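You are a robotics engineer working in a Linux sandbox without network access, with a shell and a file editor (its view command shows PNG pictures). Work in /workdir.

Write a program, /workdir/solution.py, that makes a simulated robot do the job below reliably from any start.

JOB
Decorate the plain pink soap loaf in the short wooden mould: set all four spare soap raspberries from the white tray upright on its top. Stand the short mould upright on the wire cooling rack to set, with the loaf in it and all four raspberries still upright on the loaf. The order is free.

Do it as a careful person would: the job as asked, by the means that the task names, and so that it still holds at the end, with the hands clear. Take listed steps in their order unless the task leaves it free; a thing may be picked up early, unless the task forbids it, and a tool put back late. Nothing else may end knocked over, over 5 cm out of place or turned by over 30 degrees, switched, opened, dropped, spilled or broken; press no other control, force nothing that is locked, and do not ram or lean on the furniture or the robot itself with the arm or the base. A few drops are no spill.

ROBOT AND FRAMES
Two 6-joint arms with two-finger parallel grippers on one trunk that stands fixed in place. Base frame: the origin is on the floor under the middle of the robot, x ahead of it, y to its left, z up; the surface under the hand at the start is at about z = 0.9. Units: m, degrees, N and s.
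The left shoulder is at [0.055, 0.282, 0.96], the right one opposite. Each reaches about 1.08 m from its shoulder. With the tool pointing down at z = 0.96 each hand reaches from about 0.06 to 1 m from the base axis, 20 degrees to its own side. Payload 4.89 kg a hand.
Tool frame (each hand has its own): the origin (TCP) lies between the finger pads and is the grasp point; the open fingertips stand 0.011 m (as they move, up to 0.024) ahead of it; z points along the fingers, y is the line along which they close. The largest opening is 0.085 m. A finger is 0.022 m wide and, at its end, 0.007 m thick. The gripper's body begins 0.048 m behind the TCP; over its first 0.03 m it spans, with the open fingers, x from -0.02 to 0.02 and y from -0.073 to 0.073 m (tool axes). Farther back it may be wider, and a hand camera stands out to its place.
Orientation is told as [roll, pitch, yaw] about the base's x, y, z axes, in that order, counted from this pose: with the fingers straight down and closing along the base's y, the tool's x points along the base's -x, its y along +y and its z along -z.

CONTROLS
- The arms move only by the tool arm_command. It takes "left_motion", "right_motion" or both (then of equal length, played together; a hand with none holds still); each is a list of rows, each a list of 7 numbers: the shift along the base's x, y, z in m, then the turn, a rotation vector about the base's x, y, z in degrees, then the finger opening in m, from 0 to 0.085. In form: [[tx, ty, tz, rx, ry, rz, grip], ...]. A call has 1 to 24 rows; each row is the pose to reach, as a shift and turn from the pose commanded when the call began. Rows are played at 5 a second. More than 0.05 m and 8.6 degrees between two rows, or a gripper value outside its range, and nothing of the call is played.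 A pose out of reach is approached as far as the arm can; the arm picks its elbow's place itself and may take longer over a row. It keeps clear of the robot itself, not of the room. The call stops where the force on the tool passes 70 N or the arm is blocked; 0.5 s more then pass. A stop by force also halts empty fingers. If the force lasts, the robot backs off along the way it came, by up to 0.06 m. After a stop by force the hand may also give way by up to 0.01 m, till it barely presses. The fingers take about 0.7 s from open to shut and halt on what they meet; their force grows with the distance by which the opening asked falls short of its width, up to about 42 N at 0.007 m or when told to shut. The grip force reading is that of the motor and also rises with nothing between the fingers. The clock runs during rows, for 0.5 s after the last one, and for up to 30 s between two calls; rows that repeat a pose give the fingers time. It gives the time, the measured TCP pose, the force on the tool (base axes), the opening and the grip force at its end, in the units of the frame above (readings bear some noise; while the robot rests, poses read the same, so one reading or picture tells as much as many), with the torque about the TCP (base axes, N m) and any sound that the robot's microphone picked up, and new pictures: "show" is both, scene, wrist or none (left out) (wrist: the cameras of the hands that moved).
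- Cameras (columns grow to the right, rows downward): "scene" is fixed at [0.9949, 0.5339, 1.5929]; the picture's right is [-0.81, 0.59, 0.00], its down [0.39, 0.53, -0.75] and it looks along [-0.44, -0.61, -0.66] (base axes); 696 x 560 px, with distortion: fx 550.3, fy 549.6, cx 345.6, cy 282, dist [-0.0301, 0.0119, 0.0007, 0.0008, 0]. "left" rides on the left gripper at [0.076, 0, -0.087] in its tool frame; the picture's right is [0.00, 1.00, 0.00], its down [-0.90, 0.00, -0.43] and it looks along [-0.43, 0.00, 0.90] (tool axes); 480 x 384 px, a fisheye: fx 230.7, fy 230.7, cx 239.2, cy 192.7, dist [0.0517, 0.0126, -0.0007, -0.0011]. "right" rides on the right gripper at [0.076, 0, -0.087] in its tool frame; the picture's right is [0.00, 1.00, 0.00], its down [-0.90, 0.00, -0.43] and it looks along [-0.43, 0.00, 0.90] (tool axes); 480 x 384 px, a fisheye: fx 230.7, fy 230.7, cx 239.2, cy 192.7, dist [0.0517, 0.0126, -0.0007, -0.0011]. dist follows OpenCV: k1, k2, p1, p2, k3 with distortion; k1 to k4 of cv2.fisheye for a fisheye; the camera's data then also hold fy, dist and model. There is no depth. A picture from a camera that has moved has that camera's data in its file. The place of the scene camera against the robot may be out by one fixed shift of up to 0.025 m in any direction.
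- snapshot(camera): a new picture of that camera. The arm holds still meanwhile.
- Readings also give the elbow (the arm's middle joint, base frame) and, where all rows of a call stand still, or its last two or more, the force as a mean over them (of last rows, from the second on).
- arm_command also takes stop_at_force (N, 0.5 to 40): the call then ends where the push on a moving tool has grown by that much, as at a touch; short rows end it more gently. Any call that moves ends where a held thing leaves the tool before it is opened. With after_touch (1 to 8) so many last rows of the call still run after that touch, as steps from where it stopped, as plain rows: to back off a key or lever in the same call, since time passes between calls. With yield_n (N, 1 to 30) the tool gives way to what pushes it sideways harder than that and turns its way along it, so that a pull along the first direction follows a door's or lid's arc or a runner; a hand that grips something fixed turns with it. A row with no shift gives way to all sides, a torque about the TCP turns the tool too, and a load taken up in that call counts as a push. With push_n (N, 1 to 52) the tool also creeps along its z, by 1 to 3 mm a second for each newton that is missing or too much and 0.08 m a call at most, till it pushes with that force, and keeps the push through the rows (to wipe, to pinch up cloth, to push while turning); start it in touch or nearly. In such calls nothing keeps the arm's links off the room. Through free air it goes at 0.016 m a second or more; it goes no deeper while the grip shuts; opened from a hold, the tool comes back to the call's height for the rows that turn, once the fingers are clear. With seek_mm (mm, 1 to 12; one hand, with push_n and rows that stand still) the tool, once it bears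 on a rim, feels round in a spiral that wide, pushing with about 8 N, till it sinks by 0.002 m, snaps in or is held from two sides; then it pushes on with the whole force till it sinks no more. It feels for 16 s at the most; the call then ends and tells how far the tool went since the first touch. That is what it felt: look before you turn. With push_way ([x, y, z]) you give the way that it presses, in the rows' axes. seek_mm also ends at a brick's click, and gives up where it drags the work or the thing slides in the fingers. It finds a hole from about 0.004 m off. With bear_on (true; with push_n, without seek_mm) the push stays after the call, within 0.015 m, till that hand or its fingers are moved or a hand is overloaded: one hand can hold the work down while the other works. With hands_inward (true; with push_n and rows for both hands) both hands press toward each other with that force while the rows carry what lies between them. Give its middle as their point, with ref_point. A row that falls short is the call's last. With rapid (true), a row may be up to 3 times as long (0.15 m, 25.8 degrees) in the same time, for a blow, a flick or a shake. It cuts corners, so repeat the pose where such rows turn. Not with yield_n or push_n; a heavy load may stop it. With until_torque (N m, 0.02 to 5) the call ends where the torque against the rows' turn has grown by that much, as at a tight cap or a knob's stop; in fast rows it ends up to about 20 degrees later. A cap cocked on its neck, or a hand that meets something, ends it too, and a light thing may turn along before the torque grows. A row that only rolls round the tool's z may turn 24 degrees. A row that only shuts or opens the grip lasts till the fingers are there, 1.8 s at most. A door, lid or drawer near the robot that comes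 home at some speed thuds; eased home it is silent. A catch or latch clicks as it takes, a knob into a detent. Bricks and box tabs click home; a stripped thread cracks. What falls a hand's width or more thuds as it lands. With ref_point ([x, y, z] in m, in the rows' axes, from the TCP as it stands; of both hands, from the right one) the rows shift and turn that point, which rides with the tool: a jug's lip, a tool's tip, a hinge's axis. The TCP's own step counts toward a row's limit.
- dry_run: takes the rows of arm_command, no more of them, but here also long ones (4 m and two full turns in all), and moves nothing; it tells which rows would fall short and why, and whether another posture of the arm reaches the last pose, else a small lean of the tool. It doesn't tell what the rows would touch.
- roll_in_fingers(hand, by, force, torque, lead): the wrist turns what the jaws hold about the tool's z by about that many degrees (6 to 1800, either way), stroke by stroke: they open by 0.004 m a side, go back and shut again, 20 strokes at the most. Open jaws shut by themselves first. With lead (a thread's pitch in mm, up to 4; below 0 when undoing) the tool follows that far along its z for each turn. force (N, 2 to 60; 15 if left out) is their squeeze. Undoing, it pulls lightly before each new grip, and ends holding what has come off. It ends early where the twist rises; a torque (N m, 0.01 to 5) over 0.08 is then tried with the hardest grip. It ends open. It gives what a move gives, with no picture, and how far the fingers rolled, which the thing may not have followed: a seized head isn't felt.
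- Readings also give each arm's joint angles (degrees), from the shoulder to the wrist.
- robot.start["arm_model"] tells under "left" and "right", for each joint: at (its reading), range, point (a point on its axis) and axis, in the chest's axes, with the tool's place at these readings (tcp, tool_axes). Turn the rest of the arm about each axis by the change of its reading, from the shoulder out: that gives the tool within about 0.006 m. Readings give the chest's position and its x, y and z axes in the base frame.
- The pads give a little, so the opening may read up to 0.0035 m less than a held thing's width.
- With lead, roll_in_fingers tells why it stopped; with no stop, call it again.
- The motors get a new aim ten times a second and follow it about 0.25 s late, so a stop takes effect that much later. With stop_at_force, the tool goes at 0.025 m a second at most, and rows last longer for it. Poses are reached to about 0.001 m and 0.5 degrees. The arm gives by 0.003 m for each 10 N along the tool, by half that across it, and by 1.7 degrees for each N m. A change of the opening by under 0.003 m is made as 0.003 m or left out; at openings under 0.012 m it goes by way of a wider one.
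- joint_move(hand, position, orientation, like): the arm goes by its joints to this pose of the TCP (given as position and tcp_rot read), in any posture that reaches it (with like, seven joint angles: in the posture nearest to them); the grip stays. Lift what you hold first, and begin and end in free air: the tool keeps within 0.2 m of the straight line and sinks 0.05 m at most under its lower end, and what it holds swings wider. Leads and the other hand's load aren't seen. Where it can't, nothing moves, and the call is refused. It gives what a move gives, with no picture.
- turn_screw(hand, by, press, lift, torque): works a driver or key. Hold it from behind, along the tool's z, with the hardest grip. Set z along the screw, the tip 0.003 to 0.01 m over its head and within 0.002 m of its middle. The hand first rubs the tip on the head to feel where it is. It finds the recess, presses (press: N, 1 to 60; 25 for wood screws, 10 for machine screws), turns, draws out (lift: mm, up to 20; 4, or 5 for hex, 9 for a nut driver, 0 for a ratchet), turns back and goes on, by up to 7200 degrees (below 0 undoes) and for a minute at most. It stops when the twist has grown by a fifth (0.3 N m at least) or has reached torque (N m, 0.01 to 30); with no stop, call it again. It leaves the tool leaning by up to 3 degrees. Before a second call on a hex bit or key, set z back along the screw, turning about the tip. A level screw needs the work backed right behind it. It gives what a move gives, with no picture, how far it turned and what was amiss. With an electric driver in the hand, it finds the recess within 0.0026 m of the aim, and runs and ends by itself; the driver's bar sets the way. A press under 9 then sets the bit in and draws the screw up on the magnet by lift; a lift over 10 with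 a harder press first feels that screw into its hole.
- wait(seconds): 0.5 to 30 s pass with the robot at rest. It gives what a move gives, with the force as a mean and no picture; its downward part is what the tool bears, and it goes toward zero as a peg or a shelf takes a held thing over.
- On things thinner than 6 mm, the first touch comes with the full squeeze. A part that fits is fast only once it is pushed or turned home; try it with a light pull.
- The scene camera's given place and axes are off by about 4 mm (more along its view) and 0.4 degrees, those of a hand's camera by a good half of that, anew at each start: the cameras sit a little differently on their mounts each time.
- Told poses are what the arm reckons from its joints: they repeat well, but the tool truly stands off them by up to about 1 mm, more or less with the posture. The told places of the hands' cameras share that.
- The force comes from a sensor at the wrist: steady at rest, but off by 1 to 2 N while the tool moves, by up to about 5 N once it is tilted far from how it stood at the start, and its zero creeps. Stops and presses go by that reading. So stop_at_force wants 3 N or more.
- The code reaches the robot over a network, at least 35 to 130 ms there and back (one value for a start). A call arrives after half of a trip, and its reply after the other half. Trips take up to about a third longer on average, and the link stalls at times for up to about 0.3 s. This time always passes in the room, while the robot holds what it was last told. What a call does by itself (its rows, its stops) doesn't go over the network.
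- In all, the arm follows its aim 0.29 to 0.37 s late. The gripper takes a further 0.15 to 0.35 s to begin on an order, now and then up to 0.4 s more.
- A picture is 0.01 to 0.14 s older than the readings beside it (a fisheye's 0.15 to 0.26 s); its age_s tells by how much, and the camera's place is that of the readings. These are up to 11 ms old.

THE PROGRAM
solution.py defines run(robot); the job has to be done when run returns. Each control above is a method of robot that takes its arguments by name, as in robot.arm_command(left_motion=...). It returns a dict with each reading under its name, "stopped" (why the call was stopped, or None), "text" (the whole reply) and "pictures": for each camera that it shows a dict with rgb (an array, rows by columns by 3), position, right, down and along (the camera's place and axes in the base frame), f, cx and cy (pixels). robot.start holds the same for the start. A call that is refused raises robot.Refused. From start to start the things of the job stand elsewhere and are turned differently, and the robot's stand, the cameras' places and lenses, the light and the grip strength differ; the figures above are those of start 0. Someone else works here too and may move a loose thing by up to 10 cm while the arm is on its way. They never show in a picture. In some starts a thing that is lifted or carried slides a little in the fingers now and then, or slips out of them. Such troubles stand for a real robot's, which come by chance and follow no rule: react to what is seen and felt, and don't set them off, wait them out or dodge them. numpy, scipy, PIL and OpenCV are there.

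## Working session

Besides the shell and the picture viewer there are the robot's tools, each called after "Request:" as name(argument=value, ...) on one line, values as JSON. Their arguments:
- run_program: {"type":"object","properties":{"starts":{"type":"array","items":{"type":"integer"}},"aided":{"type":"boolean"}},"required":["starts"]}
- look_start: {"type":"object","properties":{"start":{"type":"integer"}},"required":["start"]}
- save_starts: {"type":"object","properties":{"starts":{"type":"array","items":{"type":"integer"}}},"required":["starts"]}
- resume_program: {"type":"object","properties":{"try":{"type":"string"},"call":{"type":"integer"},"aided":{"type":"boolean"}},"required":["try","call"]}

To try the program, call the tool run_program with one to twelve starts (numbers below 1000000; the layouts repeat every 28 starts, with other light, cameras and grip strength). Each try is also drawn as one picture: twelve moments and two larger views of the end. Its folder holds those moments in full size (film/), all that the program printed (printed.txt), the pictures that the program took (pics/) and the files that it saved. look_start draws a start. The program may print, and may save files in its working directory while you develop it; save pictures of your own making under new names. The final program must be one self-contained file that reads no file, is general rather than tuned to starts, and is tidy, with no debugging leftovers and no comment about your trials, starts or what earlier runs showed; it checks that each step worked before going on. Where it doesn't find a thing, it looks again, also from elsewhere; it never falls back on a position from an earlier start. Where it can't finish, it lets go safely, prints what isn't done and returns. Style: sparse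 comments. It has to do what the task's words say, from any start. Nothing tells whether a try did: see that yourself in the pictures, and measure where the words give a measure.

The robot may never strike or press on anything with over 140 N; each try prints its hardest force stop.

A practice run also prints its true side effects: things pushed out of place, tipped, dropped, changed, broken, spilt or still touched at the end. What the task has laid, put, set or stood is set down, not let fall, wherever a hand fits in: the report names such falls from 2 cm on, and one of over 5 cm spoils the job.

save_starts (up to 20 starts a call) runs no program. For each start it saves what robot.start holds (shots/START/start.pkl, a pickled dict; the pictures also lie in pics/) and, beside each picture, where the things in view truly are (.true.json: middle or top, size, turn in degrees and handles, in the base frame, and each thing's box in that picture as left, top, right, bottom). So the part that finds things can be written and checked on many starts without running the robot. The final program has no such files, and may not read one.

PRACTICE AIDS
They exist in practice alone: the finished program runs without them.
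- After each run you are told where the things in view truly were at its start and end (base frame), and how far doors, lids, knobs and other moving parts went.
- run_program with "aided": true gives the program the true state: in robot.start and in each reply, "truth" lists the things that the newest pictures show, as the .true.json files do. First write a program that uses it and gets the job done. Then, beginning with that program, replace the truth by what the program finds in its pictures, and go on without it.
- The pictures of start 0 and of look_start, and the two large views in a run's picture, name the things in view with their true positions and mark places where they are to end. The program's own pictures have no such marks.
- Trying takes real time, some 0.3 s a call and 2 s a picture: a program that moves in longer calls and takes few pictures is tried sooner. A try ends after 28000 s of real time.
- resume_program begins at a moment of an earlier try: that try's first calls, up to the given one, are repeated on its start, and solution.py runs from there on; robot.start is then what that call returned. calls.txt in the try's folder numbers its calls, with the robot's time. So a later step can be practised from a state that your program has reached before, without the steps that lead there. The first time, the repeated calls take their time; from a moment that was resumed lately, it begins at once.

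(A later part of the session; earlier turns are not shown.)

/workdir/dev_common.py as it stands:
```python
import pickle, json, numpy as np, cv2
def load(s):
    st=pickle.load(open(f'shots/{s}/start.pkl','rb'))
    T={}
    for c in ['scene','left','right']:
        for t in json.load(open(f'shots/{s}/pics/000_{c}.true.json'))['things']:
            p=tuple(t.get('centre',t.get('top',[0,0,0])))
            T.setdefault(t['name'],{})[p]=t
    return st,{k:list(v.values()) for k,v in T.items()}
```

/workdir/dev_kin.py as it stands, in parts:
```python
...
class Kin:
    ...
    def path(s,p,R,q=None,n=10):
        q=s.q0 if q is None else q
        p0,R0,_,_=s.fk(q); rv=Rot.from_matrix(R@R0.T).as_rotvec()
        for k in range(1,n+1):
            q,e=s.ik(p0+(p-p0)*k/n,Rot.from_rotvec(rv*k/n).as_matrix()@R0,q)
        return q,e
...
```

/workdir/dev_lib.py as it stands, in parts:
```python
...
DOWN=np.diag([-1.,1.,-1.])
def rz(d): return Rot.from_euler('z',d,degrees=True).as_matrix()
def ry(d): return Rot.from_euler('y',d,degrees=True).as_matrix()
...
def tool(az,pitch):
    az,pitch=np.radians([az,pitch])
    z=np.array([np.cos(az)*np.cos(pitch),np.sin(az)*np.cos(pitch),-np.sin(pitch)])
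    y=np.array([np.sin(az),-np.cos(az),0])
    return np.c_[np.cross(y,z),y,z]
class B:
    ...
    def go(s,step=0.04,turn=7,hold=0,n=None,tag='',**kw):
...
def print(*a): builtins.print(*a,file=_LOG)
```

View /workdir/pics/m.jpg

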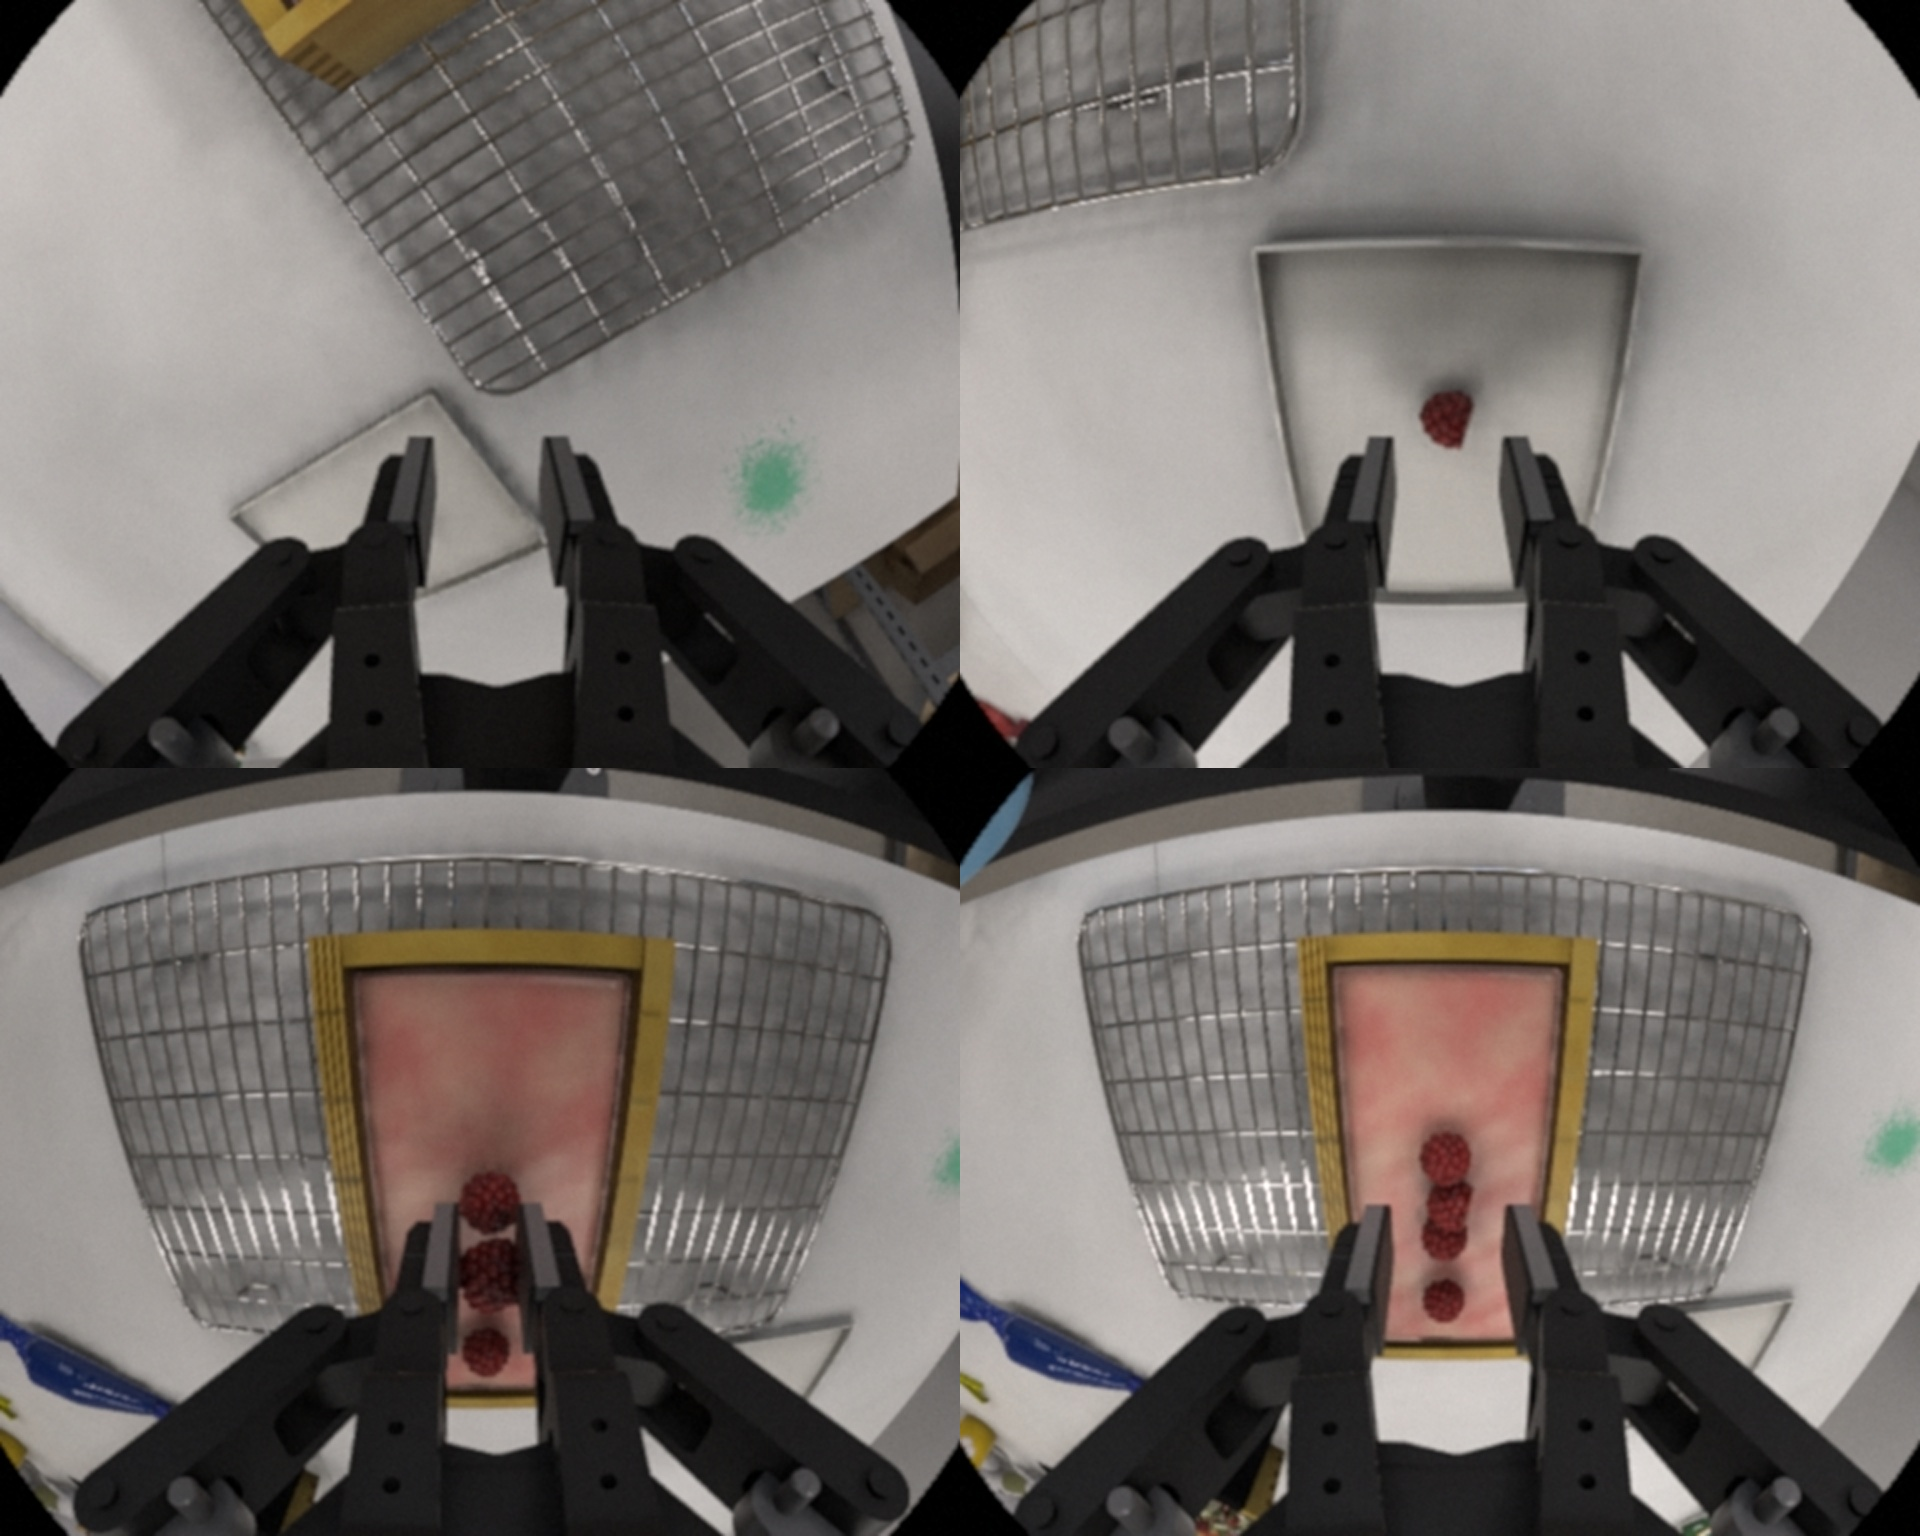

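```bash
cd /workdir; cat > exp.py <<'E'
def berries(r): return [t for t in r['truth'] if t['name']=='spare soap raspberry']
def at(c,yaw,d,z,P=45):
    n=rz(yaw)@[0,1,0]
    return dict(left=(np.r_[(c+n*(0.05+d))[:2],z],tool(yaw-90,P),0.085),right=(np.r_[(c-n*(0.05+d))[:2],z],tool(yaw+90,P),0.085))
def run(robot):
    b=B(robot)
    m=b.truth['short soap mould']; c=np.array(m['centre']); yaw=m['yaw']
    g=np.array(b.truth['cooling rack']['centre']); t=c+[-0.22,-0.04,0]
    b.go(left=(np.r_[c[:2]+[-0.1,0.03],1.2],ry(-20)@DOWN,0.085),right=([g[0]+0.04,min(g[1],-0.1),1.22],DOWN,0.085),tag='survey',show='wrist',hold=1)
    P=[np.array(x['centre']) for x in berries(b.last)]
    b.go(left=([t[0]+0.03,t[1],1.08],DOWN,0.085),right=([0.45,-0.35,1.2],DOWN,0.085),tag='tray',show='wrist',hold=1)
    P=[np.array(x['centre']) for x in berries(b.last)]
    p=P[0]
    b.go(left=([p[0],p[1],0.965],DOWN,0.03),tag='near',show='wrist',hold=2)
    b.go(left=([p[0],p[1],0.965],rz(90)@DOWN,0.03),tag='near',show='wrist',hold=1)
    b.go(left=([p[0],p[1]+0.076,0.965],rz(90)@DOWN,0.03),tag='top',show='wrist',hold=1)
    b.go(left=([p[0],p[1]+0.076,1.1],rz(90)@DOWN,0.085),tag='up')
    b.go(left=at(c,yaw,0.05,1.08)['left'],tag='side',show='wrist',hold=1)
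    print(robot.dry_run(left_motion=[[0,-0.1,0,0,0,0,0.08],[0.3,-0.1,0,0,0,0,0.08]]))
E
cat dev_lib.py exp.py > solution.py; cat > dev_reach.py <<'E'
from dev_kin import *
st,T=load(14)
K={h:Kin(st['arm_model'][h]) for h in ('left','right')}
print('limit seen',np.degrees(K['left'].path(np.array([0.8867,0.1303,0.9885]),np.diag([-1.,1,-1]))[0]).round())
def pose(c,yaw,sg,pitch,roll,off,z,d=0.015):
    az=yaw+90*sg; n=np.array([np.cos(np.radians(az)),np.sin(np.radians(az)),0]); u=np.array([np.cos(np.radians(yaw)),np.sin(np.radians(yaw)),0])
    R=Rot.from_rotvec(-np.cross([0,0,1],u)*roll,degrees=True).as_matrix()@tool(az,pitch,True)
    return np.r_[c,z]-n*(0.05+d)-u*off,R
for c0 in [(0.905,0.18),(0.9,0.236),(0.894,0.08)]:
  for pitch,roll,off in [(45,0,0),(45,0,0.015),(38,0,0.015),(45,10,0.015),(38,10,0.015)]:
    row=[]
    for s in (0,0.05,0.1,0.15,0.2):
        c=np.array(c0)+s*np.array([np.sin(np.radians(4)),-np.cos(np.radians(4))]); e=[]
        for h,sg in (('left',-1),('right',1)):
            q,err=K[h].path(*pose(c,4,sg,pitch,roll,off,0.98)); e.append(int(np.degrees(q[2])) if err<1e-3 else -1)
        row.append(e)
    print(c0,pitch,roll,off,row)
E
python3 dev_reach.py
```

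```text
limit seen [11. 64. 13. 77. 90. 11.]
(0.905, 0.18) 45 0 0 [[48, -1], [47, -1], [44, -1], [41, 14], [35, 20]]
(0.905, 0.18) 45 0 0.015 [[53, -1], [52, 4], [50, 20], [46, 26], [41, 29]]
(0.905, 0.18) 38 0 0.015 [[54, -1], [54, 18], [52, 26], [49, 30], [45, 32]]
(0.905, 0.18) 45 10 0.015 [[63, 20], [61, 30], [59, 37], [56, 41], [51, 44]]
(0.905, 0.18) 38 10 0.015 [[63, 24], [62, 33], [60, 39], [57, 43], [53, 45]]
(0.9, 0.236) 45 0 0 [[48, -1], [48, -1], [47, -1], [45, -1], [42, 15]]
(0.9, 0.236) 45 0 0.015 [[53, -1], [53, -1], [52, -1], [50, 19], [47, 26]]
(0.9, 0.236) 38 0 0.015 [[54, -1], [55, -1], [54, 17], [53, 26], [50, 30]]
(0.9, 0.236) 45 10 0.015 [[63, -1], [63, 19], [62, 30], [60, 37], [57, 41]]
(0.9, 0.236) 38 10 0.015 [[63, -1], [63, 24], [63, 33], [61, 39], [58, 43]]
(0.894, 0.08) 45 0 0 [[50, 22], [47, 27], [42, 31], [36, 32], [26, 32]]
(0.894, 0.08) 45 0 0.015 [[55, 30], [52, 35], [47, 37], [41, 39], [33, 38]]
(0.894, 0.08) 38 0 0.015 [[58, 35], [55, 38], [51, 40], [46, 40], [38, 39]]
(0.894, 0.08) 45 10 0.015 [[64, 44], [61, 47], [56, 50], [51, 51], [44, 51]]
(0.894, 0.08) 38 10 0.015 [[65, 45], [62, 49], [58, 51], [53, 51], [46, 51]]
```

Request:
run_program(starts=[4,8,10,15,18,21], aided=true)

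```text
start 4: the program ran to its end; ended at 16 s after 8 calls; force stops 0; side effects: none; picture: runs/008_start4/film.png
truly, at the start (base frame, m): spare soap raspberry middle [0.737, 0.209, 0.91], turned 135.0 degrees; top of the plain soap loaf top [0.9, 0.214, 0.956], turned 4.0 degrees; spare soap raspberry middle [0.638, 0.168, 0.91], turned 145.0 degrees; spare soap raspberry middle [0.674, 0.126, 0.91], turned 96.0 degrees; spare soap raspberry middle [0.73, 0.125, 0.91], turned 167.0 degrees; short soap mould middle [0.9, 0.214, 0.931], turned 4.0 degrees; drying rack top [0.448, -0.052, 0.918], turned 1.0 degrees; cooling rack middle [0.448, -0.052, 0.909], turned 1.0 degrees; embed tray middle [0.68, 0.174, 0.905], turned -90.0 degrees; lifting ribbon middle [0.74, -0.226, 0.924], its own corners [[0.767, -0.271, 0.979], [0.8, -0.244, 0.979], [0.676, -0.171, 0.9], [0.658, -0.21, 0.9]], 74% lying open; soap raspberry middle [0.768, -0.287, 0.984], turned -51.0 degrees; soap raspberry middle [0.809, -0.249, 0.984], turned -51.0 degrees; soap raspberry middle [0.799, -0.297, 0.985], turned -51.0 degrees
truly, at the end (base frame, m): spare soap raspberry middle [0.737, 0.209, 0.91], turned 135.0 degrees; top of the plain soap loaf top [0.9, 0.214, 0.956], turned 4.0 degrees; spare soap raspberry middle [0.638, 0.168, 0.91], turned 145.0 degrees; spare soap raspberry middle [0.674, 0.126, 0.91], turned 96.0 degrees; spare soap raspberry middle [0.73, 0.125, 0.91], turned 167.0 degrees; short soap mould middle [0.9, 0.214, 0.931], turned 4.0 degrees; drying rack top [0.448, -0.052, 0.918], turned 1.0 degrees; plain soap loaf middle [0.9, 0.214, 0.933], turned 4.0 degrees; alcohol spray trigger middle [1.09, 0.383, 1.08], turned to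 -0.0 degrees (shut 0.0, open 20.0); alcohol spray middle [1.1, 0.354, 1.012], turned -70.0 degrees; embed tray middle [0.68, 0.174, 0.905], turned -90.0 degrees; blue piping bag middle [0.662, -0.483, 0.914]; soap raspberry middle [0.768, -0.287, 0.984], turned -51.0 degrees; leaf nozzle middle [0.719, -0.333, 0.91], turned 67.0 degrees; cooling rack middle [0.448, -0.052, 0.909], turned 1.0 degrees; soap raspberry middle [0.799, -0.297, 0.985], turned -51.0 degrees
truly, parts that move: alcohol spray trigger turns from 0 (shut) to 20 (open) degrees: -0 at the start, -0 to -0 on the way, -0 at the end; top left unit drawer slides from 0 (shut) to 475 (open) mm: 0 at the start, 0 to 0 on the way, 0 at the end

start 8: the program ran to its end; ended at 16 s after 8 calls; force stops 0; side effects: none; picture: runs/008_start8/film.png
truly, at the start (base frame, m): spare soap raspberry middle [0.679, 0.063, 0.91], turned 167.0 degrees; top of the plain soap loaf top [0.895, 0.13, 0.956], turned 4.0 degrees; spare soap raspberry middle [0.72, 0.041, 0.91], turned 37.0 degrees; spare soap raspberry middle [0.636, 0.045, 0.91], turned 16.0 degrees; spare soap raspberry middle [0.723, 0.097, 0.91], turned -68.0 degrees; short soap mould middle [0.895, 0.13, 0.931], turned 4.0 degrees; drying rack top [0.415, -0.092, 0.918], turned -92.0 degrees; cooling rack middle [0.415, -0.092, 0.909], turned -92.0 degrees; embed tray middle [0.675, 0.09, 0.905], turned -90.0 degrees; lifting ribbon middle [0.69, -0.276, 0.924], its own corners [[0.717, -0.321, 0.979], [0.75, -0.294, 0.979], [0.626, -0.221, 0.9], [0.608, -0.26, 0.9]], 74% lying open; soap raspberry middle [0.718, -0.337, 0.984], turned -51.0 degrees; soap raspberry middle [0.759, -0.299, 0.984], turned -51.0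 degrees; soap raspberry middle [0.749, -0.347, 0.985], turned -51.0 degrees; soap raspberry middle [0.769, -0.326, 0.983], turned -51.0 degrees
truly, at the end (base frame, m): spare soap raspberry middle [0.679, 0.063, 0.91], turned 167.0 degrees; top of the plain soap loaf top [0.895, 0.13, 0.956], turned 4.0 degrees; spare soap raspberry middle [0.72, 0.041, 0.91], turned 37.0 degrees; spare soap raspberry middle [0.636, 0.045, 0.91], turned 16.0 degrees; spare soap raspberry middle [0.723, 0.097, 0.91], turned -68.0 degrees; short soap mould middle [0.895, 0.13, 0.931], turned 4.0 degrees; drying rack top [0.415, -0.092, 0.918], turned -92.0 degrees; plain soap loaf middle [0.895, 0.13, 0.933], turned 4.0 degrees; alcohol spray trigger middle [1.085, 0.299, 1.08], turned to -0.0 degrees (shut 0.0, open 20.0); alcohol spray middle [1.095, 0.27, 1.012], turned -70.0 degrees; embed tray middle [0.675, 0.09, 0.905], turned -90.0 degrees; soap raspberry middle [0.718, -0.337, 0.984], turned -51.0 degrees; leaf nozzle middle [0.669, -0.383, 0.91], turned 67.0 degrees; soap raspberry middle [0.749, -0.347, 0.985], turned -51.0 degrees; blue piping bag middle [0.612, -0.533, 0.914]; lifting ribbon middle [0.69, -0.276, 0.924], its own corners [[0.717, -0.321, 0.979], [0.75, -0.294, 0.979], [0.626, -0.221, 0.9], [0.608, -0.26, 0.9]], 74% lying open
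truly, parts that move: alcohol spray trigger turns from 0 (shut) to 20 (open) degrees: -0 at the start, -0 to -0 on the way, -0 at the end; top left unit drawer slides from 0 (shut) to 475 (open) mm: 0 at the start, 0 to 0 on the way, 0 at the end

start 10: the program ran to its end; ended at 16 s after 8 calls; force stops 0; side effects: none; picture: runs/008_start10/film.png
truly, at the start (base frame, m): spare soap raspberry middle [0.727, 0.043, 0.91], turned 103.0 degrees; top of the plain soap loaf top [0.888, 0.13, 0.956], turned 4.0 degrees; spare soap raspberry middle [0.631, 0.079, 0.91], turned 5.0 degrees; spare soap raspberry middle [0.731, 0.135, 0.91], turned 161.0 degrees; spare soap raspberry middle [0.675, 0.129, 0.91], turned -2.0 degrees; short soap mould middle [0.888, 0.13, 0.931], turned 4.0 degrees; drying rack top [0.438, -0.15, 0.918], turned -90.0 degrees; cooling rack middle [0.438, -0.15, 0.909], turned -90.0 degrees; lifting ribbon middle [0.69, -0.276, 0.924], its own corners [[0.717, -0.32, 0.979], [0.75, -0.293, 0.979], [0.626, -0.221, 0.9], [0.608, -0.259, 0.9]], 74% lying open; embed tray middle [0.668, 0.09, 0.905], turned -90.0 degrees; soap raspberry middle [0.718, -0.337, 0.984], turned -51.0 degrees; soap raspberry middle [0.759, -0.299, 0.984], turned -51.0 degrees; soap raspberry middle [0.749, -0.347, 0.985], turned -51.0 degrees; soap raspberry middle [0.769, -0.326, 0.983], turned -51.0 degrees; leaf nozzle middle [0.669, -0.383, 0.91], turned 67.0 degrees; soap raspberry middle [0.756, -0.383, 0.984], turned -51.0 degrees
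truly, at the end (base frame, m): spare soap raspberry middle [0.727, 0.043, 0.91], turned 103.0 degrees; top of the plain soap loaf top [0.888, 0.13, 0.956], turned 4.0 degrees; spare soap raspberry middle [0.631, 0.079, 0.91], turned 5.0 degrees; spare soap raspberry middle [0.731, 0.135, 0.91], turned 161.0 degrees; spare soap raspberry middle [0.675, 0.129, 0.91], turned -2.0 degrees; short soap mould middle [0.888, 0.13, 0.931], turned 4.0 degrees; drying rack top [0.438, -0.15, 0.918], turned -90.0 degrees; plain soap loaf middle [0.888, 0.13, 0.933], turned 4.0 degrees; alcohol spray trigger middle [1.078, 0.299, 1.08], turned to -0.0 degrees (shut 0.0, open 20.0); alcohol spray middle [1.088, 0.27, 1.012], turned -70.0 degrees; embed tray middle [0.668, 0.09, 0.905], turned -90.0 degrees; soap raspberry middle [0.718, -0.337, 0.984], turned -51.0 degrees; cooling rack middle [0.438, -0.15, 0.909], turned -90.0 degrees; leaf nozzle middle [0.669, -0.383, 0.91], turned 67.0 degrees; soap raspberry middle [0.749, -0.347, 0.985], turned -51.0 degrees; blue piping bag middle [0.613, -0.533, 0.914]
truly, parts that move: alcohol spray trigger turns from 0 (shut) to 20 (open) degrees: -0 at the start, -0 to -0 on the way, -0 at the end

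start 15: the program ran to its end; ended at 18 s after 8 calls; force stops 0; side effects: none; picture: runs/008_start15/film.png
truly, at the start (base frame, m): spare soap raspberry middle [0.513, 0.116, 0.91], turned 88.0 degrees; top of the plain soap loaf top [0.792, 0.13, 0.956], turned 4.0 degrees; spare soap raspberry middle [0.53, 0.064, 0.91], turned -50.0 degrees; spare soap raspberry middle [0.585, 0.137, 0.91], turned -99.0 degrees; spare soap raspberry middle [0.616, 0.07, 0.91], turned 104.0 degrees; short soap mould middle [0.792, 0.13, 0.931], turned 4.0 degrees; drying rack top [0.359, -0.231, 0.918], turned -92.0 degrees; lifting ribbon middle [0.69, -0.276, 0.924], its own corners [[0.717, -0.32, 0.979], [0.75, -0.293, 0.979], [0.626, -0.221, 0.9], [0.608, -0.259, 0.9]], 74% lying open; cooling rack middle [0.359, -0.231, 0.909], turned -92.0 degrees; soap raspberry middle [0.718, -0.337, 0.984], turned -51.0 degrees; soap raspberry middle [0.759, -0.299, 0.984], turned -51.0 degrees; embed tray middle [0.572, 0.09, 0.905], turned -90.0 degrees; soap raspberry middle [0.769, -0.326, 0.983], turned -51.0 degrees; soap raspberry middle [0.749, -0.347, 0.985], turned -51.0 degrees; soap raspberry middle [0.797, -0.341, 0.986], turned -51.0 degrees; soap raspberry middle [0.776, -0.365, 0.983], turned -51.0 degrees
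truly, at the end (base frame, m): spare soap raspberry middle [0.513, 0.116, 0.91], turned 88.0 degrees; top of the plain soap loaf top [0.792, 0.13, 0.956], turned 4.0 degrees; spare soap raspberry middle [0.53, 0.064, 0.91], turned -50.0 degrees; spare soap raspberry middle [0.585, 0.137, 0.91], turned -99.0 degrees; spare soap raspberry middle [0.616, 0.07, 0.91], turned 104.0 degrees; short soap mould middle [0.792, 0.13, 0.931], turned 4.0 degrees; drying rack top [0.359, -0.231, 0.918], turned -92.0 degrees; plain soap loaf middle [0.792, 0.13, 0.933], turned 4.0 degrees; alcohol spray trigger middle [0.982, 0.299, 1.08], turned to -0.0 degrees (shut 0.0, open 20.0); alcohol spray middle [0.992, 0.27, 1.012], turned -70.0 degrees; embed tray middle [0.572, 0.09, 0.905], turned -90.0 degrees; cooling rack middle [0.359, -0.231, 0.909], turned -92.0 degrees; soap raspberry middle [0.718, -0.337, 0.984], turned -51.0 degrees; leaf nozzle middle [0.669, -0.383, 0.91], turned 67.0 degrees; soap raspberry middle [0.749, -0.347, 0.985], turned -51.0 degrees; blue piping bag middle [0.613, -0.533, 0.914]
truly, parts that move: alcohol spray trigger turns from 0 (shut) to 20 (open) degrees: -0 at the start, -0 to -0 on the way, -0 at the end

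start 18: the program ran to its end; ended at 15 s after 8 calls; force stops 0; side effects: none; picture: runs/008_start18/film.png
truly, at the start (base frame, m): spare soap raspberry middle [0.651, 0.156, 0.91], turned 53.0 degrees; top of the plain soap loaf top [0.9, 0.236, 0.956], turned 4.0 degrees; spare soap raspberry middle [0.671, 0.209, 0.91], turned -47.0 degrees; spare soap raspberry middle [0.74, 0.215, 0.91], turned -91.0 degrees; spare soap raspberry middle [0.712, 0.177, 0.91], turned 43.0 degrees; short soap mould middle [0.9, 0.236, 0.931], turned 4.0 degrees; drying rack top [0.464, -0.122, 0.918], turned -75.0 degrees; cooling rack middle [0.464, -0.122, 0.909], turned -75.0 degrees; embed tray middle [0.68, 0.196, 0.905], turned -90.0 degrees
truly, at the end (base frame, m): spare soap raspberry middle [0.651, 0.156, 0.91], turned 53.0 degrees; top of the plain soap loaf top [0.9, 0.236, 0.956], turned 4.0 degrees; spare soap raspberry middle [0.671, 0.209, 0.91], turned -47.0 degrees; spare soap raspberry middle [0.74, 0.215, 0.91], turned -91.0 degrees; spare soap raspberry middle [0.712, 0.177, 0.91], turned 43.0 degrees; short soap mould middle [0.9, 0.236, 0.931], turned 4.0 degrees; drying rack top [0.464, -0.122, 0.918], turned -75.0 degrees; plain soap loaf middle [0.9, 0.236, 0.933], turned 4.0 degrees; alcohol spray trigger middle [1.09, 0.405, 1.08], turned to -0.0 degrees (shut 0.0, open 20.0); alcohol spray middle [1.1, 0.376, 1.012], turned -70.0 degrees; embed tray middle [0.68, 0.196, 0.905], turned -90.0 degrees; cooling rack middle [0.464, -0.122, 0.909], turned -75.0 degrees; blue piping bag middle [0.663, -0.483, 0.914]; soap raspberry middle [0.768, -0.287, 0.984], turned -51.0 degrees; leaf nozzle middle [0.719, -0.333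, 0.91], turned 67.0 degrees; soap raspberry middle [0.799, -0.297, 0.985], turned -51.0 degrees
truly, parts that move: alcohol spray trigger turns from 0 (shut) to 20 (open) degrees: -0 at the start, -0 to -0 on the way, -0 at the end; top left unit drawer slides from 0 (shut) to 475 (open) mm: 0 at the start, 0 to 0 on the way, 0 at the end

start 21: the program ran to its end; ended at 15 s after 8 calls; force stops 0; side effects: none; picture: runs/008_start21/film.png
truly, at the start (base frame, m): spare soap raspberry middle [0.705, 0.097, 0.91], turned -160.0 degrees; top of the plain soap loaf top [0.902, 0.13, 0.956], turned 4.0 degrees; spare soap raspberry middle [0.615, 0.047, 0.91], turned 8.0 degrees; spare soap raspberry middle [0.664, 0.053, 0.91], turned -97.0 degrees; spare soap raspberry middle [0.744, 0.075, 0.91], turned 100.0 degrees; short soap mould middle [0.902, 0.13, 0.931], turned 4.0 degrees; drying rack top [0.362, -0.271, 0.918], turned -77.0 degrees; embed tray middle [0.682, 0.09, 0.905], turned -90.0 degrees; soap raspberry middle [0.718, -0.337, 0.984], turned -51.0 degrees; cooling rack middle [0.362, -0.271, 0.909], turned -77.0 degrees; lifting ribbon middle [0.69, -0.276, 0.924], its own corners [[0.717, -0.321, 0.979], [0.75, -0.294, 0.979], [0.626, -0.221, 0.9], [0.608, -0.26, 0.9]], 74% lying open; soap raspberry middle [0.759, -0.299, 0.984], turned -51.0 degrees; soap raspberry middle [0.749, -0.347, 0.985], turned -51.0 degrees; soap raspberry middle [0.769, -0.326, 0.983], turned -51.0 degrees; soap raspberry middle [0.756, -0.384, 0.984], turned -51.0 degrees; leaf nozzle middle [0.669, -0.383, 0.91], turned 67.0 degrees
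truly, at the end (base frame, m): spare soap raspberry middle [0.63, 0.084, 0.91], turned -164.0 degrees; top of the plain soap loaf top [0.902, 0.13, 0.956], turned 4.0 degrees; spare soap raspberry middle [0.615, 0.047, 0.91], turned 8.0 degrees; spare soap raspberry middle [0.664, 0.053, 0.91], turned -97.0 degrees; spare soap raspberry middle [0.744, 0.075, 0.91], turned 100.0 degrees; short soap mould middle [0.902, 0.13, 0.931], turned 4.0 degrees; drying rack top [0.362, -0.271, 0.918], turned -77.0 degrees; plain soap loaf middle [0.902, 0.13, 0.933], turned 4.0 degrees; alcohol spray trigger middle [1.092, 0.299, 1.08], turned to -0.0 degrees (shut 0.0, open 20.0); alcohol spray middle [1.102, 0.27, 1.012], turned -70.0 degrees; cooling rack middle [0.362, -0.271, 0.909], turned -77.0 degrees; embed tray middle [0.682, 0.09, 0.905], turned -90.0 degrees; soap raspberry middle [0.718, -0.337, 0.984], turned -51.0 degrees; leaf nozzle middle [0.669, -0.383, 0.91], turned 67.0 degrees; soap raspberry middle [0.749, -0.347, 0.985], turned -51.0 degrees; blue piping bag middle [0.612, -0.533, 0.914]
truly, parts that move: alcohol spray trigger turns from 0 (shut) to 20 (open) degrees: -0 at the start, -0 to -0 on the way, -0 at the end
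```

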